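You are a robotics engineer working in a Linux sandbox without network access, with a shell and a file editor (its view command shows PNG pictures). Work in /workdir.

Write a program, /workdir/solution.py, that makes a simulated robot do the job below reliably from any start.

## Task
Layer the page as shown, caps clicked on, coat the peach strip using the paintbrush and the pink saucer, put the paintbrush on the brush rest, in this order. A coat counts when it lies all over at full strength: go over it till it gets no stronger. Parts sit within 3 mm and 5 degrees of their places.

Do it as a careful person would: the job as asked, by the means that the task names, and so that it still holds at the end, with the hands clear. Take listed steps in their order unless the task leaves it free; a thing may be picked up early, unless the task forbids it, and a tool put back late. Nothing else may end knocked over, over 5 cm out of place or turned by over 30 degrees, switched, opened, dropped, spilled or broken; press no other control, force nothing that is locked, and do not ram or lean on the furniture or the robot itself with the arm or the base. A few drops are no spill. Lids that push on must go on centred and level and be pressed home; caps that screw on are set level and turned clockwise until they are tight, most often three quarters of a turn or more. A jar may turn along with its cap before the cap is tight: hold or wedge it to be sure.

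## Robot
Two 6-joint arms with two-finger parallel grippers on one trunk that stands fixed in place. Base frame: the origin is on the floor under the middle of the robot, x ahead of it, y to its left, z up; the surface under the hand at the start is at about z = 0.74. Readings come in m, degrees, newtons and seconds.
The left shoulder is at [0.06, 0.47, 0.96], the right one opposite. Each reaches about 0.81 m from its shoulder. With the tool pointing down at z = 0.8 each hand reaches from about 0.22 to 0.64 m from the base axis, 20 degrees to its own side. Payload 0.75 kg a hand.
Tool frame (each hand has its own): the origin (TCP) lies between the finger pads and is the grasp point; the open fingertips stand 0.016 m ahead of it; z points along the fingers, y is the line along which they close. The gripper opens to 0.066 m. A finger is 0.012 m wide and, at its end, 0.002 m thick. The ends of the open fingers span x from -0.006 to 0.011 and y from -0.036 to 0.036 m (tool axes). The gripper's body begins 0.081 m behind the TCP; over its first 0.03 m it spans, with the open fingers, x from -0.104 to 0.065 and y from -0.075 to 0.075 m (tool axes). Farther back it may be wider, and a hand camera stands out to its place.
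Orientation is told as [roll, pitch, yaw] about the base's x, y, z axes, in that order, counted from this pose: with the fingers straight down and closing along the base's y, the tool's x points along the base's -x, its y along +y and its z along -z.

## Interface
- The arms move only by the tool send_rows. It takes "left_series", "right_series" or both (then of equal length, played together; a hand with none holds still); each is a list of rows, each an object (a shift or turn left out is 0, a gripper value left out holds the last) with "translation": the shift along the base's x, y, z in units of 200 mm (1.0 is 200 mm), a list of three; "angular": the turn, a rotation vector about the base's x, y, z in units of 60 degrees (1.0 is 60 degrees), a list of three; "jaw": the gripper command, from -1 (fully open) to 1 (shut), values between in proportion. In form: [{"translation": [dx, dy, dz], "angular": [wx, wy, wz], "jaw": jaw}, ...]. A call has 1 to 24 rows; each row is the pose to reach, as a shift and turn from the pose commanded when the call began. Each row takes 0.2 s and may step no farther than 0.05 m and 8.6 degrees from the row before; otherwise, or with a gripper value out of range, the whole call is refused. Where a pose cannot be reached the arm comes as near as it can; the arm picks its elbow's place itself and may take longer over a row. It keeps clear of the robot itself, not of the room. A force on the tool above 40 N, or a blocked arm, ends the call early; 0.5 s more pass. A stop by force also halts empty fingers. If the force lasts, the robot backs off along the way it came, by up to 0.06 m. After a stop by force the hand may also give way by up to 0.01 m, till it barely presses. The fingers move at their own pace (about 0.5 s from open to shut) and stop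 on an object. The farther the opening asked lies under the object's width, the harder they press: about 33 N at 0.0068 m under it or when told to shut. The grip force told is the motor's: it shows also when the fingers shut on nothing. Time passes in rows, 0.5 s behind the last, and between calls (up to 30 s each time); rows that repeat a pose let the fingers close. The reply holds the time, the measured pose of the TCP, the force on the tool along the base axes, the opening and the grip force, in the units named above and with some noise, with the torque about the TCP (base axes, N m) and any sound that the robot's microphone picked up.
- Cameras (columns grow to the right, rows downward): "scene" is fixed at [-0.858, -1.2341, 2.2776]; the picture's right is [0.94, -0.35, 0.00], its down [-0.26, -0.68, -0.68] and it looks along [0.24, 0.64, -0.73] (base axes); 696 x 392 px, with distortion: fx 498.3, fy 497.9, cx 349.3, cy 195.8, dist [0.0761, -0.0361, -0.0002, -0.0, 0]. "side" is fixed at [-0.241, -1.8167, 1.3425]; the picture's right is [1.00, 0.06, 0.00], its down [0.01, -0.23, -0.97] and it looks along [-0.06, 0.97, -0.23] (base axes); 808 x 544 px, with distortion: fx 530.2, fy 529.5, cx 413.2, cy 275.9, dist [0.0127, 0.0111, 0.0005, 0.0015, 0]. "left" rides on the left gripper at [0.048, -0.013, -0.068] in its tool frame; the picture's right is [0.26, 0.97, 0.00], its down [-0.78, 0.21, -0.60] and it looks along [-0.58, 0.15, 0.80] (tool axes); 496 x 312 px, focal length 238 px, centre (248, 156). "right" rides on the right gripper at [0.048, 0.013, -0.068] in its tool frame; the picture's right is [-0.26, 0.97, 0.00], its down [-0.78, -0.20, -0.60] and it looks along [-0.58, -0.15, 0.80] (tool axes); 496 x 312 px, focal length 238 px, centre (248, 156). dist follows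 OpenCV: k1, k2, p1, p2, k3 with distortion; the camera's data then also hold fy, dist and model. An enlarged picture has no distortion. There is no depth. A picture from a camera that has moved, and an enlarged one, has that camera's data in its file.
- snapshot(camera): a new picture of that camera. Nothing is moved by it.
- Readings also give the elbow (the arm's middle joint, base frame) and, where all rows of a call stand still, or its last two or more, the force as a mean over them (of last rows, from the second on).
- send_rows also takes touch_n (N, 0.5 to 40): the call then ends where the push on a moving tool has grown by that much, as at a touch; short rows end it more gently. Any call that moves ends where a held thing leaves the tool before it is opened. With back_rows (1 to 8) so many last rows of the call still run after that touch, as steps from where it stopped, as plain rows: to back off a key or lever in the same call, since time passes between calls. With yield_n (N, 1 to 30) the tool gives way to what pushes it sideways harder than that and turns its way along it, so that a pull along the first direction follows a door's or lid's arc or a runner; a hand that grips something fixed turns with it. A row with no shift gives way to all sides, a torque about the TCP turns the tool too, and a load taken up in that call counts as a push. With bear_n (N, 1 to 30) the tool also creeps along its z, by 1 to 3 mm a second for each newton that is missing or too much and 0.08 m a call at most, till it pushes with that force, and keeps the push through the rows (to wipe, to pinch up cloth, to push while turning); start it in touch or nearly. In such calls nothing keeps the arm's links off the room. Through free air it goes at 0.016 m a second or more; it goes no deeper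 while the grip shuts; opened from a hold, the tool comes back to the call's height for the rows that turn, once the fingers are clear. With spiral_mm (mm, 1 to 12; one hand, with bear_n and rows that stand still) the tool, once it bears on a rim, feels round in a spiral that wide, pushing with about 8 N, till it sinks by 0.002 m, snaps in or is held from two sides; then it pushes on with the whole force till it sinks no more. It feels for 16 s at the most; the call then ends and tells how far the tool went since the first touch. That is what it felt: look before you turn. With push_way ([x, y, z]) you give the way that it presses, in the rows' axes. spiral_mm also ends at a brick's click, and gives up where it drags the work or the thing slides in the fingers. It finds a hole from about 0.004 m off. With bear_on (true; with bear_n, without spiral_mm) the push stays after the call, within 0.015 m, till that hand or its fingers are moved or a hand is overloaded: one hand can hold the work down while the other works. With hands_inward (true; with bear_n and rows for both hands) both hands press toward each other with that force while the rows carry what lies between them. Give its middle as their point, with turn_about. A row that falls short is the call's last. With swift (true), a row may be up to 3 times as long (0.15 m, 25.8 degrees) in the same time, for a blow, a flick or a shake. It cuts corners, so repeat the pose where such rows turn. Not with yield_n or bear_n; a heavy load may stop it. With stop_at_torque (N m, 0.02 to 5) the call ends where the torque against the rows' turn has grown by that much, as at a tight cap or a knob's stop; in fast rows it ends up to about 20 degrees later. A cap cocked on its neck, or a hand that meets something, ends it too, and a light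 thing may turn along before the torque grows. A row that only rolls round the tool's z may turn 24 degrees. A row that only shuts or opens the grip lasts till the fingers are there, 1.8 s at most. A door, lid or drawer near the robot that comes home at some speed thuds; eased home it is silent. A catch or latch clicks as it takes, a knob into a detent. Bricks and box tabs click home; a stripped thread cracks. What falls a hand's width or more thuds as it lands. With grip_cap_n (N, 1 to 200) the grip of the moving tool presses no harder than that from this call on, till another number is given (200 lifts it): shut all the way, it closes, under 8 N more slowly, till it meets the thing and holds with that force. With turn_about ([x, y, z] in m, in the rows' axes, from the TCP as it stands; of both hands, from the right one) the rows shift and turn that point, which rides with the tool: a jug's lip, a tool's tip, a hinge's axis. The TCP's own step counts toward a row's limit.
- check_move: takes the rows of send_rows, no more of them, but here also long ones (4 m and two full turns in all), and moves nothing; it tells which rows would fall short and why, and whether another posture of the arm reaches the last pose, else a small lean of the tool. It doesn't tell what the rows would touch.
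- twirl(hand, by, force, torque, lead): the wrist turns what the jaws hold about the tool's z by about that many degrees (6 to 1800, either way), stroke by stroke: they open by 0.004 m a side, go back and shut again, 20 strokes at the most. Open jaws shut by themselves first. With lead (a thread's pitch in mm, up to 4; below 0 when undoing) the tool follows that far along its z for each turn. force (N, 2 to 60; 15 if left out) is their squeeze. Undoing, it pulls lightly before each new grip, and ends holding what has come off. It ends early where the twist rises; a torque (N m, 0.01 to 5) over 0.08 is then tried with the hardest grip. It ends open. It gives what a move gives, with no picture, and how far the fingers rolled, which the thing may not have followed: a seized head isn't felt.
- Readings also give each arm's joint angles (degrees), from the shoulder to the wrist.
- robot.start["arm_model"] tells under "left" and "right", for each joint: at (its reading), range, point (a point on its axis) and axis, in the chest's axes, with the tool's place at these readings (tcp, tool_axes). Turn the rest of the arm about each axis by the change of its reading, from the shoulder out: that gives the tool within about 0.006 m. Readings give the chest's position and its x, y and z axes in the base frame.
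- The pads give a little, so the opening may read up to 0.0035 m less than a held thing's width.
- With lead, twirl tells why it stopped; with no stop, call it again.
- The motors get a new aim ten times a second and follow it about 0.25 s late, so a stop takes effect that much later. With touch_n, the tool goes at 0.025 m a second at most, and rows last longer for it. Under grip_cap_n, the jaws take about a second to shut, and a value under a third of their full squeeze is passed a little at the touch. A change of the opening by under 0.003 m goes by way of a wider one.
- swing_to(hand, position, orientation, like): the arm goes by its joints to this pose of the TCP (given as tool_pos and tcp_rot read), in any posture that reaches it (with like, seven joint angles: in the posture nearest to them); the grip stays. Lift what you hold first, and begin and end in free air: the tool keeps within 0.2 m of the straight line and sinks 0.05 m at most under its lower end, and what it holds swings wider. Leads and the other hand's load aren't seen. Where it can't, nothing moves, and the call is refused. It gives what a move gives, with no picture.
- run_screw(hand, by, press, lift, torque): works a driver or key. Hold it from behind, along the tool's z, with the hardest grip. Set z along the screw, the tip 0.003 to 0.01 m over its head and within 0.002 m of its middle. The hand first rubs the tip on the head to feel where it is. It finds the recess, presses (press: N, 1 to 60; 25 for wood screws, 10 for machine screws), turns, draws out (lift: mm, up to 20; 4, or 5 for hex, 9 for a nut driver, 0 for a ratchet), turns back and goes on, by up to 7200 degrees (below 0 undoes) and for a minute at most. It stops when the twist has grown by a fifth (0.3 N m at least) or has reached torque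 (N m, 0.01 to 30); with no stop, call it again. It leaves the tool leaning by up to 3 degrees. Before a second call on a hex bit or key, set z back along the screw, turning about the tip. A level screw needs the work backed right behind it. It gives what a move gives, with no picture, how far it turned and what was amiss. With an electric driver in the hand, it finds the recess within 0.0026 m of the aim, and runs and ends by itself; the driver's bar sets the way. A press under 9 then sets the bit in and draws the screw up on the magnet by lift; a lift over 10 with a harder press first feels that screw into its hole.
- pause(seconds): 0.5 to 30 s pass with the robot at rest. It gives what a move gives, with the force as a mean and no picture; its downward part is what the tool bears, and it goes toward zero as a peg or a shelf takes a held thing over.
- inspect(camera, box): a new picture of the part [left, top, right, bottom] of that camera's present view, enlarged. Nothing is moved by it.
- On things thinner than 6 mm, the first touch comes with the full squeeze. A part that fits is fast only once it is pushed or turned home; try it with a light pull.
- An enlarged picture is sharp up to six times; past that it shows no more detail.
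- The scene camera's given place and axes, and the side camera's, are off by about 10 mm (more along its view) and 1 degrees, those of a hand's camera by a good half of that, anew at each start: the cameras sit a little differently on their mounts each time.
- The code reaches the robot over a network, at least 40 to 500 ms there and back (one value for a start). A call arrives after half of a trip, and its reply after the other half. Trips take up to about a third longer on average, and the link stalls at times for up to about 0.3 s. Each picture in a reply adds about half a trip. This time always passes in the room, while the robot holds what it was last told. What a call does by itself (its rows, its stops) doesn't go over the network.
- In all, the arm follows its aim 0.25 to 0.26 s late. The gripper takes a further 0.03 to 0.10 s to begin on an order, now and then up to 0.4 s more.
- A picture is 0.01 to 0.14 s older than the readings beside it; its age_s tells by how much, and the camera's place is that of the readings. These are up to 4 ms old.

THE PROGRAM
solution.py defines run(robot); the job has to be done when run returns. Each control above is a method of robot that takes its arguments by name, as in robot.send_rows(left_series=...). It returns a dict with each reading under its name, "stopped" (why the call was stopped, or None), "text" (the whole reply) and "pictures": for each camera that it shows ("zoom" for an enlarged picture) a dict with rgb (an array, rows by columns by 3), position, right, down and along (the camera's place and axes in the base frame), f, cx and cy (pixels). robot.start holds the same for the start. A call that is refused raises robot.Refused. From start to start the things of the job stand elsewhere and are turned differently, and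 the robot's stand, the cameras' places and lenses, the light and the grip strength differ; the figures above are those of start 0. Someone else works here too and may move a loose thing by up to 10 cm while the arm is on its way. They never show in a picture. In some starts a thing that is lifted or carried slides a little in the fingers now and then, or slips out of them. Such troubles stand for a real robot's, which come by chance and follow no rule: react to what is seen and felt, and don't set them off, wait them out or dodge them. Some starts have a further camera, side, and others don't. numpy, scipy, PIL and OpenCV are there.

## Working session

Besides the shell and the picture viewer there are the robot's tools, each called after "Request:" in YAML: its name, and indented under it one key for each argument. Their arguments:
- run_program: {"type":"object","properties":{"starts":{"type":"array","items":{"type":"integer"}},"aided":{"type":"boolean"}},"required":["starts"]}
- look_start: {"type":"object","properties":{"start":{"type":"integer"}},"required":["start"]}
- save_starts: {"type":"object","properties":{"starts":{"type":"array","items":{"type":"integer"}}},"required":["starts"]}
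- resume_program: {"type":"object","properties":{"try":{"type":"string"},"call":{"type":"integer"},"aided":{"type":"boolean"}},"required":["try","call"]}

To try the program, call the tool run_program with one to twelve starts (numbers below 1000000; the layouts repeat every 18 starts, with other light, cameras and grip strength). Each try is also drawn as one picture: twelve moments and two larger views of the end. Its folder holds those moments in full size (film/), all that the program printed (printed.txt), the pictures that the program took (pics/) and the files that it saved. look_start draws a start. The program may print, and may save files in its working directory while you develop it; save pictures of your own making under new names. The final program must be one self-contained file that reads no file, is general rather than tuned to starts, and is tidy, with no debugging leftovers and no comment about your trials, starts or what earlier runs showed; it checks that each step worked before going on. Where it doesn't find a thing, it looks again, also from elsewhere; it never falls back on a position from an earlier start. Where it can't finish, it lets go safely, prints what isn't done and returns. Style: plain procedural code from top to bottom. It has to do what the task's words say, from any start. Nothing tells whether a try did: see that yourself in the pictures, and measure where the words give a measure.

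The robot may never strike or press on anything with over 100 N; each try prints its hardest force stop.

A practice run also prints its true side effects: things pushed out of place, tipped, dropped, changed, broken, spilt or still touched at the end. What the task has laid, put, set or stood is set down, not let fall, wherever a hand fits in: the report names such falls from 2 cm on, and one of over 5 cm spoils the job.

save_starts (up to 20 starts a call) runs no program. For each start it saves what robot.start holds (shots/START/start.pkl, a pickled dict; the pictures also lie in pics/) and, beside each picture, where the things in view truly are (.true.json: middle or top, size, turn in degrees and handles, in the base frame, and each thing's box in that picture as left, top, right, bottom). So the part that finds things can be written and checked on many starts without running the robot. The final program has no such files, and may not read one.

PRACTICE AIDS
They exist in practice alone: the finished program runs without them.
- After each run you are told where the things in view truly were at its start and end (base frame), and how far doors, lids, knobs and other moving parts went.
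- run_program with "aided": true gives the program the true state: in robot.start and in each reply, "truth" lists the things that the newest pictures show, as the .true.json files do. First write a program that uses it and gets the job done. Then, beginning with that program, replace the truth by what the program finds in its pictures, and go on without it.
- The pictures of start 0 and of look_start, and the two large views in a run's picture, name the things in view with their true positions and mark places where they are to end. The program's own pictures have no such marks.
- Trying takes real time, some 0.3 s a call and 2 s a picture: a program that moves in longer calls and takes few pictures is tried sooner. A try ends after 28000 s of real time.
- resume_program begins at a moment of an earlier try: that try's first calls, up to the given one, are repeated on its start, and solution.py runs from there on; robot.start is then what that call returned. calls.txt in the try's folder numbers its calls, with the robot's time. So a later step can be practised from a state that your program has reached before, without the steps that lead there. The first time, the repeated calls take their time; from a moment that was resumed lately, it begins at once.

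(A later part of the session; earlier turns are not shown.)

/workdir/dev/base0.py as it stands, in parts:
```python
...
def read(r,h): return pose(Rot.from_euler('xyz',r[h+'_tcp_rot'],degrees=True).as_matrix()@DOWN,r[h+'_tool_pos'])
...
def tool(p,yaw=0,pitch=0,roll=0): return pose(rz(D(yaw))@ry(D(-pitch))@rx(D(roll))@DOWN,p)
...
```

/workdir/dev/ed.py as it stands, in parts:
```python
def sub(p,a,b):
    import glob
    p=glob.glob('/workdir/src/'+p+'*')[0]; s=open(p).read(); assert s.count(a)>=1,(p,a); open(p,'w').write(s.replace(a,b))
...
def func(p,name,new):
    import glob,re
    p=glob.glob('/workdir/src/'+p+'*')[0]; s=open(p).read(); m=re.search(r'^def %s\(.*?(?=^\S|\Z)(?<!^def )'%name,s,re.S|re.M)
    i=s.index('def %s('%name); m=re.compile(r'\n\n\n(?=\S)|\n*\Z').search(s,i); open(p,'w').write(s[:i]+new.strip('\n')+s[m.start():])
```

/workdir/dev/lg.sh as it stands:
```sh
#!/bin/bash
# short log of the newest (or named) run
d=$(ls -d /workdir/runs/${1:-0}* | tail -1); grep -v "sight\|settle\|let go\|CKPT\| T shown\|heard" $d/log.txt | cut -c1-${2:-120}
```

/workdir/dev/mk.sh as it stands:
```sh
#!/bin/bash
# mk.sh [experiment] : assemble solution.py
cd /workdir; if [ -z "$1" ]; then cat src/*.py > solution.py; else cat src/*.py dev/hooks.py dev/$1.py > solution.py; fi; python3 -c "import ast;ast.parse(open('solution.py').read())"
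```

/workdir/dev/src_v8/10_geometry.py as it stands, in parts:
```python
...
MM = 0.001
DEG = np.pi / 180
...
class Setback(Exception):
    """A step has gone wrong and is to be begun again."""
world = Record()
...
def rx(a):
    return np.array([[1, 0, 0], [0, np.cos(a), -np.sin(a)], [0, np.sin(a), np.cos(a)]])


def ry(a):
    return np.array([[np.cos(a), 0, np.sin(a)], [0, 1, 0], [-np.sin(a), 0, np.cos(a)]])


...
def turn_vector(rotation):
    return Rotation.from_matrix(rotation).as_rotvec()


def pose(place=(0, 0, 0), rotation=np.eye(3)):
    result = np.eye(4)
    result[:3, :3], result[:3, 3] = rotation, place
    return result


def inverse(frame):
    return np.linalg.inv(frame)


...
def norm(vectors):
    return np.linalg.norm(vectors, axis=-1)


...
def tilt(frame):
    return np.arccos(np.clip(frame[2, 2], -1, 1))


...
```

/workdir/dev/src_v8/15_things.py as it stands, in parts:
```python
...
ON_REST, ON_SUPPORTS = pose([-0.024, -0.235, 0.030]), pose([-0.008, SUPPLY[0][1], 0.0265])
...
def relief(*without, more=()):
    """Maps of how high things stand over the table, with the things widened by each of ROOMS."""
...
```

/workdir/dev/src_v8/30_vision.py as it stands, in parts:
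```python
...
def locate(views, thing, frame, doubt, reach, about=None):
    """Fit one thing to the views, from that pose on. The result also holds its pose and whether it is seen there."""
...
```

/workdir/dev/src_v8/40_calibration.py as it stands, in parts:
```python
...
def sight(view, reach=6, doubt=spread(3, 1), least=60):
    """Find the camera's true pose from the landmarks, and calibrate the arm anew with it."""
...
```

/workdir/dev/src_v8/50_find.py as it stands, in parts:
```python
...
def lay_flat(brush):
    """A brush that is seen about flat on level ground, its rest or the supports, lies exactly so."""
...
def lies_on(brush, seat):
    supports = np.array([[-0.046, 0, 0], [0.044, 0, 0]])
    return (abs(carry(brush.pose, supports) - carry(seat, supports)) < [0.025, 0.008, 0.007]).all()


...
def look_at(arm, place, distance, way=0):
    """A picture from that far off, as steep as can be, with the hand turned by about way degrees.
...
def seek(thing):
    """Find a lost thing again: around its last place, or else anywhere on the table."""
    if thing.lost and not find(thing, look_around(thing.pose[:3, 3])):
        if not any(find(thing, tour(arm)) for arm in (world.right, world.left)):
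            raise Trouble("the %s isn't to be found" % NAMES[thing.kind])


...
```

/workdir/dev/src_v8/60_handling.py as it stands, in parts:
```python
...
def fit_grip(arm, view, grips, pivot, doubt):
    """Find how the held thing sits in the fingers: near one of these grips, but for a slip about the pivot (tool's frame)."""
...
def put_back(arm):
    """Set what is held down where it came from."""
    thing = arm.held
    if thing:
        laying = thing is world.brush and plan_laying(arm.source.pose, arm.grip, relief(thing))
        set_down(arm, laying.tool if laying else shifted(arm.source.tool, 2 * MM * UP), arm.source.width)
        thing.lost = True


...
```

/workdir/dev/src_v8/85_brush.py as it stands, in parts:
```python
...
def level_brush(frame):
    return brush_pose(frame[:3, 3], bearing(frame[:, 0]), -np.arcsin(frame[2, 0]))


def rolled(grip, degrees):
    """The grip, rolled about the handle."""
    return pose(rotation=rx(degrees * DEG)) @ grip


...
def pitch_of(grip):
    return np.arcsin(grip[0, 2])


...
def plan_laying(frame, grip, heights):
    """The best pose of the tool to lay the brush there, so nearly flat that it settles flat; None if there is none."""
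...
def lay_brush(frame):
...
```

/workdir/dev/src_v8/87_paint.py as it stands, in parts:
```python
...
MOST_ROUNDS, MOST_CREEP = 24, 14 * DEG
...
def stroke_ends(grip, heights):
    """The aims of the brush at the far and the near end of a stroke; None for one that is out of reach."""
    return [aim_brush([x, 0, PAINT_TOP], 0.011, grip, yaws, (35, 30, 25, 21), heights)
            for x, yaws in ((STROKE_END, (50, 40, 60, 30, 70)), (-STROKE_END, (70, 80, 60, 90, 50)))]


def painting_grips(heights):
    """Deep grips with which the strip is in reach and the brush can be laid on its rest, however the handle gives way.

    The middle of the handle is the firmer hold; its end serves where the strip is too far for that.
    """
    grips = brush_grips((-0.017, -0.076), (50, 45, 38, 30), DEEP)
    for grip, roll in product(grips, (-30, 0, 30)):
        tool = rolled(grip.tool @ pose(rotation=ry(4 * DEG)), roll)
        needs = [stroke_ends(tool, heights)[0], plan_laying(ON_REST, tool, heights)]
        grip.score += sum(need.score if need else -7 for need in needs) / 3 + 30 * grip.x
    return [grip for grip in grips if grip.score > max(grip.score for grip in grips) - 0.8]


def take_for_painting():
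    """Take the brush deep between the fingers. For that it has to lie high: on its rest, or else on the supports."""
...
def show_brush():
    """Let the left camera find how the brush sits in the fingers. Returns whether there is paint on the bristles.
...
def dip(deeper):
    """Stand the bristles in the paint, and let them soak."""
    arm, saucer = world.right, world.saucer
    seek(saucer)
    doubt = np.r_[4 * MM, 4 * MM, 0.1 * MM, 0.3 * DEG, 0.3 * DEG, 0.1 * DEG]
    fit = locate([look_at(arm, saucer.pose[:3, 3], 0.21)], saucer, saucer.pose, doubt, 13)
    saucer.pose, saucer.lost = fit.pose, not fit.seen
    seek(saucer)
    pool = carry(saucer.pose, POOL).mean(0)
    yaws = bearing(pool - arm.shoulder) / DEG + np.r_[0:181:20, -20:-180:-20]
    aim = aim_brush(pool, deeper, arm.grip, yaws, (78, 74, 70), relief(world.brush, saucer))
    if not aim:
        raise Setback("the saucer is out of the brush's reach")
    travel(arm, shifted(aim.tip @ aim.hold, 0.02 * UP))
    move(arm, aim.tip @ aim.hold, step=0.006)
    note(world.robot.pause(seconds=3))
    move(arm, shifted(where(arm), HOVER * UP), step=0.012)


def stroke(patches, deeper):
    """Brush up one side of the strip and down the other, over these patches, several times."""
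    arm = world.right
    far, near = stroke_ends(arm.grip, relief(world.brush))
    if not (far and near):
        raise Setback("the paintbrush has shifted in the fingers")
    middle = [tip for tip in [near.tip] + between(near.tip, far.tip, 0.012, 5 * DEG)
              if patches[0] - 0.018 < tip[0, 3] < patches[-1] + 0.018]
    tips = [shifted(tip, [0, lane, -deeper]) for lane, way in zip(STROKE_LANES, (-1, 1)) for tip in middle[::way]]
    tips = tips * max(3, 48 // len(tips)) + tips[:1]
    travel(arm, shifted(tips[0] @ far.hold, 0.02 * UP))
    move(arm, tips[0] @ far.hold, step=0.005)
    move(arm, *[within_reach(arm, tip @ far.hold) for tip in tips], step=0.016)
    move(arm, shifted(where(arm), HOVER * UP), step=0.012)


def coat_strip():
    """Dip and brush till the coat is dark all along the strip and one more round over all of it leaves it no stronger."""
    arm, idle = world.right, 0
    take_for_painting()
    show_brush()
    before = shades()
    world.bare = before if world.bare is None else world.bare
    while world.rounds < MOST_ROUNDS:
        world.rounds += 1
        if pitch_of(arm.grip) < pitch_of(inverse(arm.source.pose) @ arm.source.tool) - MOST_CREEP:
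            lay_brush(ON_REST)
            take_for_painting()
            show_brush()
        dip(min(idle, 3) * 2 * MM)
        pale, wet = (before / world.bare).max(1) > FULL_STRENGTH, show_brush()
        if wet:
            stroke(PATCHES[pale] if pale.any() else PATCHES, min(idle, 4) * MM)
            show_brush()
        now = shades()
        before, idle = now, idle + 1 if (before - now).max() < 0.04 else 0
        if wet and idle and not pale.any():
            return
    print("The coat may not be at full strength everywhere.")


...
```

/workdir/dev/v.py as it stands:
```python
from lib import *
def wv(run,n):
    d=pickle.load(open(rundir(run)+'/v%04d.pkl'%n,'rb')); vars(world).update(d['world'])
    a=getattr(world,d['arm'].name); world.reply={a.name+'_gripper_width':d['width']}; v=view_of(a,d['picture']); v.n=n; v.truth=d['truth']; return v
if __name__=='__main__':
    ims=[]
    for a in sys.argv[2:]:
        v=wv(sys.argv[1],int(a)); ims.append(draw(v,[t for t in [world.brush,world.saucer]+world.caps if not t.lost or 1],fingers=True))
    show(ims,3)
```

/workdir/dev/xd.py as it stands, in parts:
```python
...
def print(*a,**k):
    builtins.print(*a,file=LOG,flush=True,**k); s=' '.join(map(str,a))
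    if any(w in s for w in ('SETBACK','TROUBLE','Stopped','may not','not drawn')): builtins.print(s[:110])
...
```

```bash
cd /workdir; grep -v "CKPT\| T shown" runs/072_start58/log.txt | awk -F'[][]' '$2>=66 && $2<=200' | cut -c1-150 | head -110
```

```text
  [68] sight right False [0. 0. 0. 0. 0. 0.] left [0. 0. 0. 0. 0. 0.]
[68]   grip blue [ 0.1 -0.1  0.5  0.   0.7 -0.1]
[70]   settle 0.8 mm 2
  [71] let go [-28.1 -38.5  39.5] F [0.0, -0.2, 0.5] None w 0.0554 8.2
[74]   loc move_strip blue [ 1.7  0.5 -0.6  0.1 -0.1 -0. ] 124 0.97 True
[74] TAKE left blue [  0 225  21] tilt 0 yaw 0 pitch 29 w 0.066 score 5.23
[77]   loc see_before_g blue [ 0.5  0.1  0.2 -0.2 -0.4  0. ] 107 0.98 True
[78]   settle 1.5 mm 0
[79]   settle 0.6 mm 0
[80]   held 0.0554 [-1.   0.1 -0.1  0.2 -0.4 -0.1]
  [81] STOPPED stopped in row 8 (left hand): the held thing left the tool; the commanded pose is now the measured one
[82] SETBACK something has slipped from the fingers
  [87] sight left True [-1.4 -0.6 -0.  -0.2  0.1 -0. ] left [-1.2 -0.6 -0.1 -0.1  0.2  0. ]
[90] FIND blue True [ -3 224  23] 0 2
[90] TAKE left blue [ -3 224  23] tilt 1 yaw 0 pitch 29 w 0.066 score 5.21
  [92] sight left True [-2.1  1.9  1.   0.4  0.4  0.7] left [-2.   1.8  1.1  0.4  0.4  0.6]
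[92]   loc see_before_g blue [ 0.8  0.3 -1.1  1.  -0.5 -0. ] 107 0.97 True
[93]   settle 0.8 mm 0
[94]   settle 0.8 mm 0
[95]   held 0.0554 [ 0.2  0.1  1.9 -0.8 -0.5  0.5]
[97]   grip blue [ 0.3  0.2  0.5 -0.1 -0.2  0.5]
[98]   settle 0.6 mm 1
  [99] let go [-33.4  40.1  39.1] F [-0.4, -1.2, 2.7] None w 0.0554 8.9
[102]   loc move_strip blue [ 1.9 -0.1 -0.6 -0.1 -0.3  0. ] 105 0.97 True
[102] STEP lay_layer [1] t=187
[102] TAKE left black [  0 305  21] tilt 0 yaw 0 pitch 10 w 0.049999999999999996 score 6.84
[104]   loc see_before_g black [ 0.4 -0.   0.1 -0.2 -0.3 -0. ] 137 0.92 True
[105]   settle 1.3 mm 0
[106]   settle 0.4 mm 0
[107]   held 0.0354 [-0.5  0.   0.8  0.2 -0.3 -0. ]
[109]   grip black [ 0.5  1.1  0.5  0.3 -0.1  0.4]
[115]   settle 0.5 mm 6
  [116] let go [-106.2   62.    44.8] F [-1.1, 1.5, 0.7] None w 0.0354 7.8
[119]   loc move_strip black [ 0.2 -1.  -0.6 -0.2 -0.3 -0. ] 126 0.86 True
[119] TAKE right black [-35  62  24] tilt 0 yaw 0 pitch 20 w 0.049999999999999996 score 5.28
[122]   loc see_before_g black [ 0.1 -0.  -0.1  0.1  0.1 -0. ] 94 0.73 True
[124]   settle 1.9 mm 1
[126]   settle 0.7 mm 1
[127]   held 0.0354 [ 3.5 -0.   2.1 -0.1  0.1  0. ]
[129]   grip black [-0.6  0.3  2.  -0.4 -1.1  0.9]
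[135]   settle 1.6 mm 6
[139]   grip black [ 0.7  1.2  0.4  0.3 -0.5  0.2]
[143]   settle 0.8 mm 4
[147]   grip black [-0.2 -1.1 -0.1 -0.2  0.2 -0.3]
[152]   settle 0.7 mm 5
[156]   grip black [-0.5 -0.6 -1.9 -0.1  1.5 -0.1]
[161]   settle 0.7 mm 5
[163] SETBACK the black strip doesn't go over its posts
[165]   settle 1.6 mm 1
  [166] let go [-109.2   63.6   46.7] F [0.0, 0.7, 0.2] None w 0.0354 9.1
[177] FIND black True [-33  65  24] 2 2
[177] TAKE right black [-33  65  24] tilt 1 yaw 1 pitch 19 w 0.049999999999999996 score 5.94
[181]   loc see_before_g black [ 0.5 -2.4  0.   0.9 -1.  -1.7] 95 0.75 True
[184]   settle 0.7 mm 2
[188]   settle 1.8 mm 3
[189]   held 0.0356 [ 0.3 -0.4  0.7 -0.3 -1.   1.9]
[191]   grip black [1.6 1.3 0.2 0.2 0.4 1.5]
[195]   settle 0.8 mm 4
[199]   grip black [-0.2 -0.2 -0.5  0.   0.1  0. ]
```

```bash
cd /workdir; grep -v "CKPT\| T shown" runs/072_start58/log.txt | awk -F'[][]' '$2>=199 && $2<=320' | cut -c1-150 | head -110; cat dev/v2.py; sed -n 127,165p runs/072_start58/calls.txt | cut -c1-160
```

```text
[199]   grip black [-0.2 -0.2 -0.5  0.   0.1  0. ]
[201]   settle 0.8 mm 2
  [202] let go [-75.4 -38.9  44.8] F [1.3, 1.6, -0.1] None w 0.0356 8.5
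[205]   loc move_strip black [ 0.4 -0.3 -0.8  0.  -0.3 -0.1] 113 0.90 True
[205] TAKE left black [  0 375  21] tilt 0 yaw 0 pitch 20 w 0.049999999999999996 score 5.71
[208]   loc see_before_g black [ 0.3 -0.   0.7 -0.3 -0.4 -0. ] 113 0.84 True
[209]   settle 1.1 mm 0
[211]   settle 0.5 mm 1
[212]   held 0.0354 [-0.7  0.1 -0.2  0.3 -0.4 -0.1]
[214]   grip black [ 0.5  0.3  0.9 -0.1 -0.1  0.1]
[220]   settle 0.3 mm 6
  [221] let go [-73.7  39.2  43.6] F [-2.2, 3.6, 0.2] None w 0.0354 8.5
[224]   loc move_strip black [ 0.  -0.7 -0.6  0.  -0.3 -0.1] 127 0.92 True
[224] STEP lay_layer [2] t=390
[224] TAKE left peach [  0 138  21] tilt 0 yaw 0 pitch 39 w 0.066 score 5.27
[226]   loc see_before_g peach [ 0.2  0.2  0.   0.1 -0.4  0. ] 119 1.00 True
[228]   settle 1.3 mm 1
[229]   settle 1.0 mm 0
[230]   held 0.0574 [ 1.2  0.1  0.4 -0.1 -0.4  0.1]
[232]   grip peach [ 0.5  0.8  0.5  0.3 -0.1  0.3]
[238]   settle 2.6 mm 6
  [239] let go [-79.2  -1.2  49.4] F [-2.3, 6.1, 0.7] None w 0.0574 8.5
[242]   loc move_strip peach [-0.2 -0.6 -0.3 -0.1 -0.3  0.3] 101 0.92 True
[242] STEP cap_post [array([86, 40, 29])] t=413
  [246] sight right True [-1.9 -1.7  0.  -0.5  0.6  0.3] left [-1.8 -1.6  0.1 -0.5  0.6  0.3]
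[247] check [-97 -96  15] -> [(array([-97, -96,  16]), 1, -18)]
[250] check [-138 -291   15] -> [(array([-138, -291,   16]), 1, -2)]
[253] check [-186  -19    6] -> [(array([-186,  -19,    6]), 1, -4)]
[256] check [-133 -329   15] -> [(array([-133, -329,   16]), 1, -5)]
[259] check [  31 -203   15] -> [(array([  31, -203,   16]), 1, 13)]
  [261] sight right False [0. 0. 0. 0. 0. 0.] left [0. 0. 0. 0. 0. 0.]
[262] check [  68 -214   15] -> [(array([  68, -214,   16]), 1, 26)]
  [264] sight right True [-0.   0.1 -1.6  0.3  0.2  0.1] left [-0.   0.1 -1.6  0.3  0.2  0.1]
[264] check [  51 -179   31] -> []
  [266] sight right True [ 0.9 -0.9 -1.5 -0.1 -0.3  0.2] left [ 0.8 -1.  -1.4 -0.1 -0.3  0.1]
[266] check [  13 -176   31] -> []
[266] TAKE right cap [-133 -329   16] tilt 0 yaw -30 pitch 39 w 0.03 score 1.53
  [268] sight right True [-0.5  1.2 -0.7  0.1 -0.  -0.1] left [-0.4  0.9 -0.4  0.1  0.   0. ]
[269]   loc see_before_g cap [-1.1  1.  -0.2 -0.   0.   0. ] 54 0.78 True
[271]   settle 1.8 mm 1
[275]   settle 0.2 mm 3
[276]   held 0.0126 [ 1.   0.3  0.1 -0.   0.  -0. ]
[279]   grip cap [ 1.3 -1.7 -1.4 -1.6 -0.9 -0.1]
[279]   loc seat_cap post [0.7 0.4 0.3 0.  0.  0. ] 21 1.00 True
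[285]   settle 2.1 mm 6
[287]   press 12 from 11.0 to [-2.  -1.7  0.2] [3.57, 2.88, 15.0] []
  [288] right hand out of reach, approached as far as the arm can: row 1 (row 1: joint 2 at its end (1 is at the shoulder); short by 0.022 m and 2.0 d
  [290] right hand out of reach, approached as far as the arm can: row 2 (row 2: joint 2 at its end (1 is at the shoulder); short by 0.029 m and 3.0 d
  [292] right hand out of reach, approached as far as the arm can: row 2 (row 2: joint 2 at its end (1 is at the shoulder); short by 0.01 m and 1.0 de
  [294] right hand out of reach, approached as far as the arm can: row 2 (row 2: joint 2 at its end (1 is at the shoulder); short by 0.026 m and 3.0 d
[295]   press 22 from 0.2 to [-3.5 -3.   0.5] None []
[299]   grip cap [ 0.8 -0.3  2.9 -5.1 -9.  -0.2]
[299]   loc seat_cap post [ 0.7  0.3  0.4  0.   0.  -0. ] 20 1.00 True
[299] SETBACK a cap doesn't click on its post
[301]   settle 0.6 mm 1
  [302] let go [-140.6 -324.4   32.9] F [0.9, -0.1, -0.1] None w 0.0126 33.1
[314] check [-129 -332   15] -> [(array([-129, -332,   16]), 1, -5)]
[314] TAKE right cap [-186  -19    6] tilt 0 yaw 98 pitch 45 w 0.03 score 1.37
  [316] sight right True [ 0.5  0.4 -1.9  0.1  0.   0.1] left [ 0.4  0.4 -1.8  0.1  0.1  0.1]
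[317]   loc see_before_g cap [ 0.1 -0.5 -0.2 -0.  -0.   0. ] 54 0.79 True
[318]   settle 1.4 mm 0
[320]   settle 0.9 mm 1
from v import *
ims=[]
for a in sys.argv[1:]:
    r,n=a.split(':'); v=wv(r,int(n)); im=draw(v,[t for t in [world.board,world.page]+world.strips],sc=1); ims.append(im)
show(ims,3)
127 232.4 s send_rows
128 235.1 s send_rows
129 235.3 s snapshot
130 236.9 s send_rows
131 237.8 s send_rows
132 238.7 s send_rows
133 239.6 s send_rows
134 240.5 s send_rows
135 241.4 s send_rows
136 243.2 s send_rows
137 244.9 s send_rows
138 246.7 s send_rows
139 246.9 s snapshot
140 248.6 s send_rows
141 249.9 s send_rows
142 250.9 s send_rows
143 251.8 s send_rows
144 253.5 s send_rows
145 255.3 s send_rows
146 257.0 s send_rows
147 257.2 s snapshot
148 258.9 s send_rows
149 259.9 s send_rows
150 260.8 s send_rows
151 261.7 s send_rows
152 262.6 s send_rows
153 264.3 s send_rows
154 266.1 s send_rows
155 267.8 s send_rows
156 268.0 s snapshot
157 269.7 s send_rows
158 270.6 s send_rows
159 271.5 s send_rows
160 272.5 s send_rows
161 273.4 s send_rows
162 275.1 s send_rows
163 276.8 s send_rows
164 279.4 s send_rows
165 280.8 s send_rows
```

```bash
cd /workdir/dev; cat v.py | head -40; cat > t60.py <<'E'
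from v import *
import pickle,glob
for n in (129,139,147,156,191,199):
    v=wv('072_start58',n); d=pickle.load(open('/workdir/runs/072_start58/v%04d.pkl'%n,'rb'))
    arm=world.right; sight(v)
    T=[t for t in d['truth'] if t['name']=='black strip' and abs(t['centre'][1]+0.09)<0.05]
    J=[t for t in d['truth'] if 'journal' in t['name']]
    fit_grip(arm,v,[arm.grip],pose(),np.array([3 * MM, 0.6 * MM, 3 * MM, DEG, 4 * DEG, DEG])) if 0 else None
    f=locate([v],arm.held,v.tool@inverse(arm.grip),np.array([3 * MM, 0.6 * MM, 3 * MM, DEG, 4 * DEG, DEG]),20,v.tool)
    print(n,(f.pose[:3,3]*1e3).round(1),(turn_vector(f.pose[:3,:3])/DEG).round(1),f.count,round(f.share,2),[(t['centre'],t.get('yaw'),t.get('tilt')) for t in T],[(t['centre'],t.get('yaw')) for t in J])
E
python3 t60.py
```

```text
from lib import *
def wv(run,n):
    d=pickle.load(open(rundir(run)+'/v%04d.pkl'%n,'rb')); vars(world).update(d['world'])
    a=getattr(world,d['arm'].name); world.reply={a.name+'_gripper_width':d['width']}; v=view_of(a,d['picture']); v.n=n; v.truth=d['truth']; return v
if __name__=='__main__':
    ims=[]
    for a in sys.argv[2:]:
        v=wv(sys.argv[1],int(a)); ims.append(draw(v,[t for t in [world.brush,world.saucer]+world.caps if not t.lost or 1],fingers=True))
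    show(ims,3)
129 [ -0.4 -40.8  52.7] [-0.1 -1.4  0.6] 82 0.8 [([0.539, -0.091, 0.795], -89.0, 1)] [([0.54, -0.05, 0.765], -90.0)]
139 [ -1.2 -40.9  53.4] [ 0.5 -0.7 -0.3] 86 0.83 [([0.539, -0.091, 0.796], -90.0, 1)] [([0.54, -0.05, 0.765], -90.0)]
147 [ -1.  -43.4  50.6] [-0.2  0.1 -0.5] 85 0.83 [([0.539, -0.093, 0.793], -90.0, 0)] [([0.54, -0.05, 0.765], -90.0)]
156 [ -1.6 -39.9  50.8] [ 0.3  0.9 -0.3] 85 0.84 [([0.538, -0.09, 0.793], -90.0, 1)] [([0.54, -0.05, 0.765], -90.0)]
191 [  0.4 -39.4  49. ] [0.3 0.2 1.4] 84 0.85 [([0.54, -0.089, 0.792], -89.0, 0)] [([0.54, -0.05, 0.765], -90.0)]
199 [ -1.2 -41.1  51.3] [ 0.1 -0.2  0.1] 84 0.84 [([0.538, -0.091, 0.794], -90.0, 0)] [([0.54, -0.05, 0.765], -90.0)]
```

```bash
cd /workdir/dev; cat ed.py; cat xrx.py; cat > e1.py <<'E'
from ed import *
sub('87','tool = rolled(grip.tool @ pose(rotation=ry(4 * DEG)), roll)','tool = rolled(grip.tool @ pose(rotation=ry(8 * DEG)), roll)')
sub('87','(78, 74, 70), relief','(78, 74, 70, 84, 90, 62, 54, 46), relief')
sub('87','''def stroke(patches, deeper):
    """Brush up one side of the strip and down the other, over these patches, several times."""
    arm = world.right
    far, near = stroke_ends(arm.grip, relief(world.brush))
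    if not (far and near):
        raise Setback("the paintbrush has shifted in the fingers")
''','''def stroke(patches, deeper):
    """Brush up one side of the strip and down the other, over these patches, several times."""
    arm = world.right
    far, near = stroke_ends(arm.grip, relief(world.brush))
''')
sub('87','''def coat_strip():''','''def held_well():
    """Whether the brush, which turns between the pads as it works, still sits well enough for a round of strokes."""
    arm = world.right
    crept = pitch_of(inverse(arm.source.pose) @ arm.source.tool) - pitch_of(arm.grip)
    return crept < MOST_CREEP and all(stroke_ends(arm.grip, relief(world.brush)))


def coat_strip():''')
sub('87','''    arm, idle = world.right, 0
    take_for_painting()''','''    idle = 0
    take_for_painting()''')
sub('87','''        if pitch_of(arm.grip) < pitch_of(inverse(arm.source.pose) @ arm.source.tool) - MOST_CREEP:
''','''        if not held_well():
''')
sub('87','''        if wet:
            stroke(''','''        if wet and not held_well():
            continue
        if wet:
            stroke(''')
sub('60','''    """Set what is held down where it came from."""
    thing = arm.held
    if thing:
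        laying = thing is world.brush and plan_laying(arm.source.pose, arm.grip, relief(thing))
''','''    """Set what is held down where it came from; the brush goes on its rest if it can."""
    thing = arm.held
    if thing:
        frames = (ON_REST, arm.source.pose) if thing is world.brush else ()
        laying = next(filter(None, (plan_laying(frame, arm.grip, relief(thing)) for frame in frames)), None)
''')
E
python3 e1.py; cd ..; dev/mk.sh xr; ls runs/072_start67/ckpt*
```

```text
def sub(p,a,b):
    import glob
    p=glob.glob('/workdir/src/'+p+'*')[0]; s=open(p).read(); assert s.count(a)>=1,(p,a); open(p,'w').write(s.replace(a,b))
def cut(p,a):
    import glob
    p=glob.glob('/workdir/src/'+p+'*')[0]; s=open(p).read(); open(p,'w').write(s[:s.index(a)])
def add(p,t):
    import glob
    open(glob.glob('/workdir/src/'+p+'*')[0],'a').write(t)
def func(p,name,new):
    import glob,re
    p=glob.glob('/workdir/src/'+p+'*')[0]; s=open(p).read(); m=re.search(r'^def %s\(.*?(?=^\S|\Z)(?<!^def )'%name,s,re.S|re.M)
    i=s.index('def %s('%name); m=re.compile(r'\n\n\n(?=\S)|\n*\Z').search(s,i); open(p,'w').write(s[:i]+new.strip('\n')+s[m.start():])
# resume from whichever checkpoint matches
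def find_ckpt(robot):
    import glob
    for d in sorted(glob.glob('/workdir/runs/*_start*'),reverse=True):
        if d.split('/')[-1]<'059': break
        fs=sorted(glob.glob(d+'/ckpt*.pkl'),key=lambda f:int(f.split('ckpt')[1][:-4]))
        for i,f in enumerate(fs):
            w=pickle.load(open(f,'rb'))
            if abs(w['reply']['clock']-robot.start['clock'])<12 and norm(np.array(w['reply']['right_tool_pos'])-robot.start['right_tool_pos'])<.002 and norm(np.array(w['reply']['left_tool_pos'])-robot.start['left_tool_pos'])<.002:
                return d.split('/')[-1],int(f.split('ckpt')[1][:-4]),w.get('done',i+1)
    raise RuntimeError('no ckpt')
_keep3=keep_trying; DBG.skip=0; DBG.only=99
def keep_trying(step,*a):
    if DBG.skip>0: DBG.skip-=1; return
    if DBG.only<=0: raise SystemExit
    DBG.only-=1
    return _keep3(step,*a)
def set_up(robot):
    r,n,done=find_ckpt(robot); builtins.print('from',r,n,done); restore(robot.r,r,n); world.done=DBG.skip=done
    J=pickle.load(open('/workdir/dev/truth18.pkl','rb'))[int(r.split('start')[1])%18][1]; DBG.J=J; DBG.tr=tr
    if hasattr(DBG,'fix'): DBG.fix()
def run(robot): _run2(robot)
runs/072_start67/ckpt130.pkl
runs/072_start67/ckpt148.pkl
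runs/072_start67/ckpt196.pkl
runs/072_start67/ckpt252.pkl
runs/072_start67/ckpt270.pkl
runs/072_start67/ckpt304.pkl
runs/072_start67/ckpt342.pkl
runs/072_start67/ckpt406.pkl
runs/072_start67/ckpt419.pkl
runs/072_start67/ckpt50.pkl
runs/072_start67/ckpt67.pkl
runs/072_start67/ckpt751.pkl
runs/072_start67/ckpt97.pkl
```

Request:
resume_program:
  try: "072_start67"
  call: 419
  aided: true

```text
start 67: the program ran to its end; ended at 1420 s after 330 calls; force stops 0; side effects: none; picture: runs/073_start67/film.png
truly, at the start (base frame, m): blue strip middle [0.54, 0.375, 0.763], turned -90.0 degrees; blue strip middle [0.54, 0.0, 0.763], turned -90.0 degrees; black strip middle [0.54, 0.455, 0.763], turned -90.0 degrees; black strip middle [0.54, 0.525, 0.763], turned -90.0 degrees; peach strip middle [0.54, 0.288, 0.763], turned -90.0 degrees; post cap middle [0.364, 0.009, 0.746], turned 94.0 degrees; post cap middle [0.425, -0.262, 0.755], turned 142.0 degrees; post cap middle [0.362, 0.115, 0.746], turned -33.0 degrees; post cap middle [0.431, -0.106, 0.755], turned 98.0 degrees; paintbrush middle [0.482, -0.06, 0.768], turned -38.0 degrees; pink saucer middle [0.573, -0.202, 0.755], turned -112.0 degrees; brush rest top [0.515, -0.085, 0.765], turned 90.0 degrees; journal with brass posts middle [0.54, 0.15, 0.765], turned -90.0 degrees; brown work board middle [0.54, 0.15, 0.755], turned -90.0 degrees; paintbrush bristles middle [0.564, -0.124, 0.764], turned to -0.3 degrees (shut -45.0, open 45.0)
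truly, at the end (base frame, m): blue strip middle [0.539, 0.191, 0.763], turned -90.0 degrees; blue strip middle [0.539, 0.109, 0.763], turned -90.0 degrees; black strip middle [0.539, 0.19, 0.767], turned -90.0 degrees; black strip middle [0.539, 0.109, 0.767], turned -90.0 degrees; peach strip middle [0.539, 0.15, 0.771], turned -90.0 degrees; post cap middle [0.453, 0.11, 0.776], turned -106.0 degrees; post cap middle [0.625, 0.19, 0.776], turned 96.0 degrees; post cap middle [0.625, 0.15, 0.78], turned -130.0 degrees; post cap middle [0.625, 0.11, 0.776], turned 20.0 degrees; post cap middle [0.453, 0.19, 0.776], turned 75.0 degrees; post cap middle [0.453, 0.15, 0.78], turned -160.0 degrees; paintbrush middle [0.516, -0.088, 0.771], turned -2.0 degrees; pink saucer middle [0.607, -0.162, 0.755], turned -108.0 degrees; brush rest top [0.515, -0.086, 0.765], turned 90.0 degrees; journal with brass posts middle [0.539, 0.15, 0.765], turned -90.0 degrees
truly, parts that move: paintbrush bristles turns from -45 (shut) to 45 (open) degrees: -0.3 at the start, -22.1 to 0.1 on the way, 0.1 at the end
from 072_start67 419 12
```

```bash
cd /workdir; dev/lg.sh 073_start67 150 | grep -v "loc dip\|loc see_b" | head -90
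```

```text
[419] STEP coat_strip [] t=707
[419] TAKE right brush [  -1 -495    7] tilt 1 yaw -15 pitch 48 w 0.03 score -1.26
[427]   held 0.0069 [-0.3 -1.1 -0.3  0.1 -0.3  0.2]
[431] SHOWN loaded False grip [-82   0   9] pitch 48.7 roll 0 w 0.0069
[433]   shades 109/104 111/107 114/106 114/111 106/108 109/104 105/102
[441] FIND saucer True [  67 -311   16] 0 1
[448] SHOWN loaded False grip [-83   0   9] pitch 48.7 roll 0 w 0.0069
[450]   shades 110/106 111/108 113/107 113/112 107/109 109/105 107/103
[459] SHOWN loaded True grip [-82   0   9] pitch 48.2 roll 0 w 0.0069
[460] STROKE [-0.063  0.063] 0.001 [(50, 21, 1.4), (60, 35, 1.9)]
[470] SHOWN loaded True grip [-81   0   9] pitch 44.2 roll 0 w 0.0065
[472]   shades 109/106 109/108 110/107 110/110 106/108 108/105 104/101
[483] SHOWN loaded True grip [-81   0   9] pitch 44.9 roll 0 w 0.0065
[484] STROKE [-0.063  0.063] 0.002 [(50, 21, 1.4), (70, 30, 1.8)]
[494] SHOWN loaded True grip [-80   0   9] pitch 41.0 roll 0 w 0.0067
[496]   shades 108/104 103/103 103/101 105/106 100/102 103/100 98/101
[507] SHOWN loaded True grip [-81   0   9] pitch 41.4 roll 0 w 0.0067
[508] STROKE [-0.063  0.063] 0.0 [(50, 21, 1.2), (70, 30, 1.8)]
[518] SHOWN loaded True grip [-79   5   8] pitch 37.3 roll -30 w 0.0067
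[520]   shades 108/104 73/103 72/101 104/106 100/102 94/100 64/98
[531] SHOWN loaded True grip [-80   5   8] pitch 37.3 roll -30 w 0.0067
[532] STROKE [-0.063  0.063] 0.0 [(60, 21, 1.3), (80, 35, 1.9)]
[542] SHOWN loaded True grip [-79   5   8] pitch 35.1 roll -30 w 0.0067
[544]   shades 69/65 67/62 64/67 63/102 91/101 91/98 63/94
[551] TAKE right brush [ -23 -234   30] tilt 0 yaw 0 pitch 50 w 0.03 score -1.03
[560]   held 0.0071 [-1.3 -0.5 -0.3  0.  -0.4 -0.1]
[564] SHOWN loaded True grip [-79   0   9] pitch 49.1 roll 0 w 0.0071
[574] SHOWN loaded True grip [-80   0   9] pitch 48.8 roll 0 w 0.0071
[575] STROKE [0.    0.063] 0.0 [(50, 21, 1.4), (60, 35, 1.9)]
[584] SHOWN loaded True grip [-79   0  10] pitch 45.3 roll 0 w 0.0071
[586]   shades 69/65 66/62 64/59 63/64 91/96 91/89 63/60
[595] SHOWN loaded True grip [-79   0   9] pitch 45.4 roll 0 w 0.0069
[596] STROKE [0.021 0.042] 0.0 [(50, 21, 1.4), (70, 30, 1.8)]
[605] SHOWN loaded True grip [-79   0   9] pitch 42.3 roll 0 w 0.0067
[607]   shades 69/65 66/61 64/59 62/63 57/95 68/89 63/60
[618] SHOWN loaded True grip [-78   0   9] pitch 42.4 roll 0 w 0.0067
[619] STROKE [0.021 0.042] 0.0 [(50, 21, 1.3), (70, 30, 1.8)]
[628] SHOWN loaded True grip [-78   4   8] pitch 40.0 roll -30 w 0.0067
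[630]   shades 68/63 65/60 62/58 61/62 55/94 66/87 62/58
[641] SHOWN loaded True grip [-78   0   9] pitch 39.9 roll 0 w 0.0067
[642] STROKE [0.021 0.042] 0.001 [(50, 21, 1.0), (60, 30, 1.7)]
[651] SHOWN loaded True grip [-76   5   8] pitch 35.4 roll -30 w 0.0067
[653]   shades 68/64 65/60 63/58 61/62 56/94 67/88 62/59
[660] TAKE right brush [ -24 -236   30] tilt 0 yaw 0 pitch 49 w 0.03 score -1.03
[667]   held 0.0071 [ 0.6 -0.7 -0.6 -0.  -0.4 -0.1]
[671] SHOWN loaded True grip [-80   0   9] pitch 48.7 roll 0 w 0.0071
[681] SHOWN loaded True grip [-80   0   9] pitch 47.5 roll 0 w 0.0071
[682] STROKE [0.021 0.042] 0.002 [(50, 21, 1.4), (60, 35, 1.9)]
[691] SHOWN loaded True grip [-80   0   9] pitch 43.6 roll 0 w 0.0069
[693]   shades 69/65 66/61 63/59 62/63 56/92 67/86 63/59
[704] SHOWN loaded True grip [-80   0   8] pitch 43.8 roll 0 w 0.0069
[705] STROKE [0.021 0.042] 0.003 [(50, 21, 1.4), (70, 30, 1.8)]
[714] SHOWN loaded True grip [-79   0   8] pitch 41.1 roll 0 w 0.0065
[716]   shades 70/66 67/62 65/60 64/64 58/60 69/65 64/61
[727] SHOWN loaded True grip [-80   0   8] pitch 40.8 roll 0 w 0.0067
[728] STROKE [-0.063  0.063] 0.0 [(50, 21, 1.2), (70, 30, 1.8)]
[738] SHOWN loaded True grip [-79   0   9] pitch 37.5 roll 0 w 0.0067
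[740]   shades 69/64 66/61 63/59 62/62 57/58 67/63 63/60
[740] STEP rest_brush [] t=1396
[748] STEP withdraw [] t=1414
```

View /workdir/runs/073_start67/film.png

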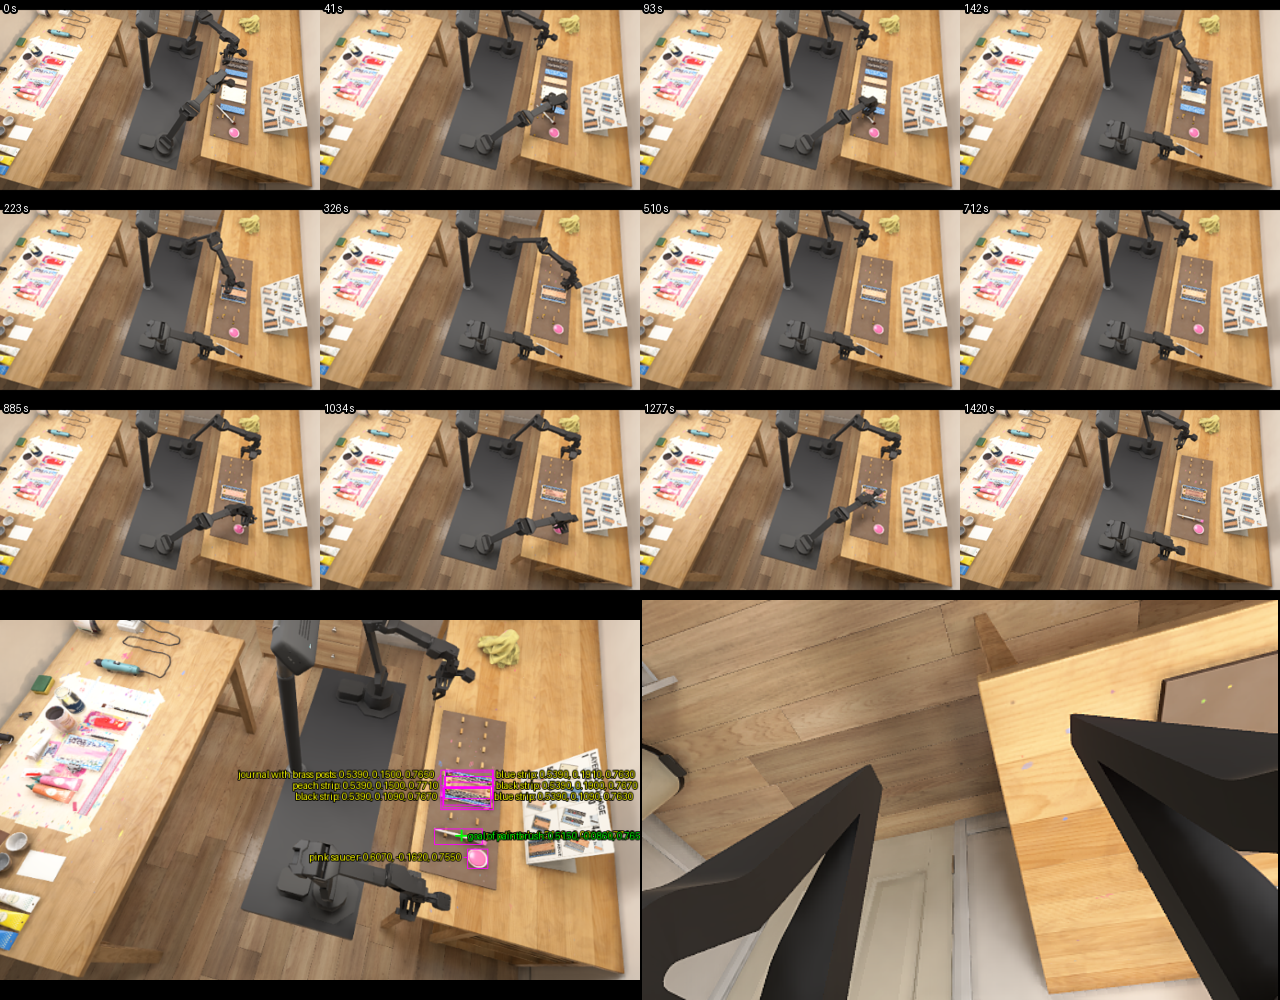

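```bash
cd /workdir/dev; cat > t61.py <<'E'
from v import *
import glob
for d in sorted(glob.glob('/workdir/runs/06[3-6]_*')+glob.glob('/workdir/runs/07[2-9]_*')):
    fs=sorted(glob.glob(d+'/v*.pkl'))
    if not fs: continue
    T=pickle.load(open(fs[-1],'rb'))['truth'] or []
    b=[t for t in T if t['name']=='paintbrush']; r=[t for t in T if t['name']=='brush rest']
    if b and r: print(d[-11:],((np.array(b[0]['centre'])-r[0].get('centre',r[0].get('top')))*1e3).round(),b[0].get('yaw'),b[0].get('tilt'))
print(r,b)
E
python3 t61.py; df -h /workdir | tail -1
```

```text
/064_start1 [0. 2. 6.] 0.0 1
065_start13 [2. 0. 5.] -1.0 1
066_start36 [0. 0. 5.] 0.0 1
066_start42 [  68. -288.  -18.] 16.0 1
066_start43 [  66. -290.  -18.] 15.0 1
066_start44 [1. 0. 6.] -1.0 1
066_start45 [1. 0. 5.] 0.0 45
066_start47 [1. 1. 5.] 0.0 1
066_start48 [ 0. -4.  6.] 0.0 1
066_start51 [0. 0. 5.] 1.0 1
066_start52 [2. 0. 5.] 0.0 1
066_start53 [0. 4. 5.] 1.0 120
072_start58 [ 2. -1.  5.] -1.0 1
072_start61 [1. 0. 5.] 1.0 1
072_start67 [-45.  90.  83.] 20.0 39
073_start67 [ 1. -2.  6.] -2.0 41
[{'name': 'brush rest', 'top': [0.515, -0.086, 0.765], 'size': [0.04, 0.2], 'yaw': 90.0}] [{'name': 'paintbrush', 'centre': [0.516, -0.088, 0.771], 'size': [0.192, 0.021, 0.013], 'yaw': -2.0, 'tilt': 41, 'foot_top_z': [0.757, 0.784]}]
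/dev/vda        252G  6.0G   76G   8% /
```

```bash
cd /workdir/dev; cat > t61.py <<'E'
from v import *
import glob
for d in sorted(glob.glob('/workdir/runs/06[4-6]_*')+glob.glob('/workdir/runs/07[2-9]_*')):
    fs=sorted(glob.glob(d+'/v*.pkl'))
    if not fs: continue
    v=wv(d.split('/')[-1],int(fs[-1][-8:-4])); T=v.truth or []
    b=[t for t in T if t['name']=='paintbrush']; r=[t for t in T if t['name']=='brush rest']
    if not(b and r) or abs(b[0]['centre'][1]-r[0]['top'][1])>.02: continue
    sight(v); brush=world.brush; out=[]
    for roll in (0,45,90,-45):
        f=locate([v], brush, level_brush(brush.pose)@pose(rotation=rx(roll*DEG)), np.r_[4 * MM, 3 * MM, MM, 5 * DEG, 2 * DEG, 3 * DEG], 9)
        out.append('%d:%d %s'%(roll,f.count,((f.pose-ON_REST)[:2,3]*1e3).round(1)))
    print(d[-11:],((np.array(b[0]['centre'])-r[0]['top'])*1e3).round()[:2]-[1,0],b[0].get('tilt'),out)
E
python3 t61.py
```

```text
/064_start1 [-1.  2.] 1 ['0:118 [-1.6  2. ]', '45:99 [-2.2  2.1]', '90:90 [-1.2  1.7]', '-45:103 [-2.1  1.8]']
065_start13 [1. 0.] 1 ['0:114 [-1.4  0.2]', '45:101 [-1.3  0.4]', '90:88 [-1.4  0.1]', '-45:93 [-1.2 -0.2]']
066_start36 [-1.  0.] 1 ['0:117 [-1.4  0.5]', '45:99 [-2.6  0.5]', '90:88 [-1.3  0.5]', '-45:99 [-1.4  0.5]']
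066_start44 [0. 0.] 1 ['0:117 [-0.1 -0.3]', '45:101 [-0.5 -0.3]', '90:89 [-0.2 -0.3]', '-45:99 [-0.6 -0.3]']
066_start45 [0. 0.] 45 ['0:97 [1.8 0.6]', '45:117 [0.4 0.5]', '90:90 [0.3 0.6]', '-45:109 [0.5 0.5]']
066_start47 [0. 1.] 1 ['0:115 [0.1 1. ]', '45:98 [-0.4  0.9]', '90:87 [-0.3  1. ]', '-45:101 [-0.5  0.9]']
066_start48 [-1. -4.] 1 ['0:115 [-0.2 -3.7]', '45:95 [-0.2 -3.8]', '90:87 [-0.5 -3.7]', '-45:102 [-1.1 -3.7]']
066_start51 [-1.  0.] 1 ['0:117 [-1.4  0.5]', '45:94 [-1.6  0.4]', '90:89 [-1.3  0.4]', '-45:104 [-1.7  0.5]']
066_start52 [1. 0.] 1 ['0:111 [ 1.6 -0.2]', '45:93 [ 0.5 -0.3]', '90:88 [ 1.5 -0.2]', '-45:97 [ 0.3 -0.2]']
066_start53 [-1.  4.] 120 ['0:90 [2.1 4.2]', '45:106 [-0.4  4.2]', '90:95 [0.8 4. ]', '-45:111 [1.5 4.1]']
072_start58 [ 1. -1.] 1 ['0:114 [ 1.  -0.9]', '45:97 [ 0.5 -1. ]', '90:87 [ 0.5 -0.9]', '-45:103 [ 0.1 -0.9]']
072_start61 [0. 0.] 1 ['0:117 [-0.1  0. ]', '45:100 [ 0.1 -0. ]', '90:89 [-0.3  0. ]', '-45:104 [-0.3  0.1]']
073_start67 [ 0. -2.] 41 ['0:114 [-0.6 -3. ]', '45:114 [-0.4 -2.6]', '90:89 [-0.5 -2.5]', '-45:94 [-0.4 -3.5]']
```

```bash
cd /workdir/dev; cat > t62.py <<'E'
from v import *
import glob,re
for d in sorted(glob.glob('/workdir/runs/06[4-6]_*')+glob.glob('/workdir/runs/07[2-9]_*')):
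  if not glob.glob(d+'/log.txt'): continue
  for n in re.findall(r'\[(\d+)\]   loc see_brush',open(d+'/log.txt').read()):
    try: v=wv(d.split('/')[-1],int(n))
    except Exception as e: print(d,n,e); continue
    T=v.truth or []
    b=[t for t in T if t['name']=='paintbrush']
    if not b: continue
    sight(v); brush=world.brush; out=[]
    for roll in (0,55,-55):
        f=locate([v], brush, level_brush(brush.pose)@pose(rotation=rx(roll*DEG)), np.r_[4 * MM, 3 * MM, MM, 5 * DEG, 2 * DEG, 3 * DEG], 9)
        out.append(f.count)
    print(d[-11:],n,(brush.pose[1:3,3]*1e3).round(),b[0].get('tilt'),out,out[0]-max(out[1:]))
E
python3 t62.py
```

```text
/064_start1 480 [-235.   32.] 1 [118, 92, 101] 17
065_start13 881 [-234.   33.] 1 [114, 97, 91] 17
066_start36 68 [-525.    9.] 1 [112, 92, 100] 12
066_start36 392 [-149.   29.] 0 [90, 89, 87] 1
066_start36 499 [-235.   31.] 1 [117, 93, 93] 24
066_start42 63 [-525.    9.] 1 [114, 90, 103] 11
066_start43 66 [-525.    9.] 1 [111, 90, 103] 8
066_start44 64 [-315.   16.] 1 [117, 90, 91] 26
066_start44 355 [-151.   29.] 0 [116, 95, 91] 21
066_start44 464 [-235.   32.] 1 [117, 95, 94] 22
066_start45 62 [-495.    9.] 1 [119, 92, 98] 21
066_start45 571 [-234.   32.] 45 [97, 117, 109] -20
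066_start47 610 [-234.   31.] 1 [115, 93, 93] 22
066_start48 62 [-329.   18.] 1 [116, 88, 96] 20
066_start48 426 [-237.   30.] 1 [115, 90, 95] 20
066_start51 63 [-525.    8.] 1 [113, 91, 106] 7
066_start51 498 [-234.   32.] 1 [117, 90, 95] 22
066_start52 70 [-540.   11.] 1 [116, 92, 104] 12
066_start52 380 [-149.   27.] 0 [122, 102, 91] 20
066_start52 530 [-235.   31.] 1 [111, 93, 93] 18
066_start53 64 [-526.   12.] 1 [115, 89, 99] 16
066_start53 1377 [-236.   31.] 120 [90, 108, 112] -22
072_start58 563 [-235.   32.] 1 [114, 90, 94] 20
072_start61 64 [-525.    7.] 1 [116, 87, 100] 16
072_start61 395 [-149.   28.] 0 [118, 88, 92] 26
072_start61 506 [-234.   31.] 1 [113, 94, 95] 18
072_start61 569 [-234.   31.] 1 [117, 90, 96] 21
072_start67 67 [-495.    9.] 1 [118, 92, 94] 24
072_start67 565 [-147.   27.] 0 [111, 104, 95] 7
073_start67 551 [-233.   32.] 1 [117, 96, 91] 21
073_start67 660 [-235.   32.] 1 [115, 96, 90] 19
073_start67 748 [-235.   31.] 41 [114, 104, 90] 10
```

```bash
cd /workdir/dev; cat > e2.py <<'E'
from ed import *
func('85','see_brush','''
def see_brush():
    """Find the brush anew from above. It may have rolled onto another side of its handle."""
    brush, doubt = world.brush, np.r_[4 * MM, 3 * MM, MM, 5 * DEG, 2 * DEG, 3 * DEG]
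    view = look_at(world.right, brush.pose[:3, 3], 0.22)
    fits = [locate([view], brush, level_brush(brush.pose) @ pose(rotation=rx(roll * DEG)), doubt, 9) for roll in (0, 55, -55)]
    fit = max(fits, key=lambda fit: fit.count - 10 * tilt(fit.pose))
    brush.pose, brush.lost = fit.pose, not fit.seen
    if tilt(brush.pose) < 30 * DEG:
        lay_flat(brush)
    seek(brush)
''')
func('87','rest_brush','''
def rest_brush():
    """Lay the brush on its rest, and once or twice more if it rolls off the middle."""
    brush = world.brush
    for _ in range(3):
        if not world.right.held:
            seek(brush)
            if lies_on(brush, ON_REST) and norm((brush.pose - ON_REST)[:2, 3]) < 2.8 * MM:
                return
            take_for_painting()
            show_brush()
        lay_brush(ON_REST)
    if not lies_on(brush, ON_REST):
        raise Setback("the paintbrush doesn't lie on its rest")
''')
E
python3 e2.py; cd ..; dev/mk.sh xf; tail -22 src/87_paint.py
```

```text
            stroke(PATCHES[pale] if pale.any() else PATCHES, min(idle, 4) * MM)
            show_brush()
        now = shades()
        before, idle = now, idle + 1 if (before - now).max() < 0.04 else 0
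        if wet and idle and not pale.any():
            return
    print("The coat may not be at full strength everywhere.")


def rest_brush():
    """Lay the brush on its rest, and once or twice more if it rolls off the middle."""
    brush = world.brush
    for _ in range(3):
        if not world.right.held:
            seek(brush)
            if lies_on(brush, ON_REST) and norm((brush.pose - ON_REST)[:2, 3]) < 2.8 * MM:
                return
            take_for_painting()
            show_brush()
        lay_brush(ON_REST)
    if not lies_on(brush, ON_REST):
        raise Setback("the paintbrush doesn't lie on its rest")
```

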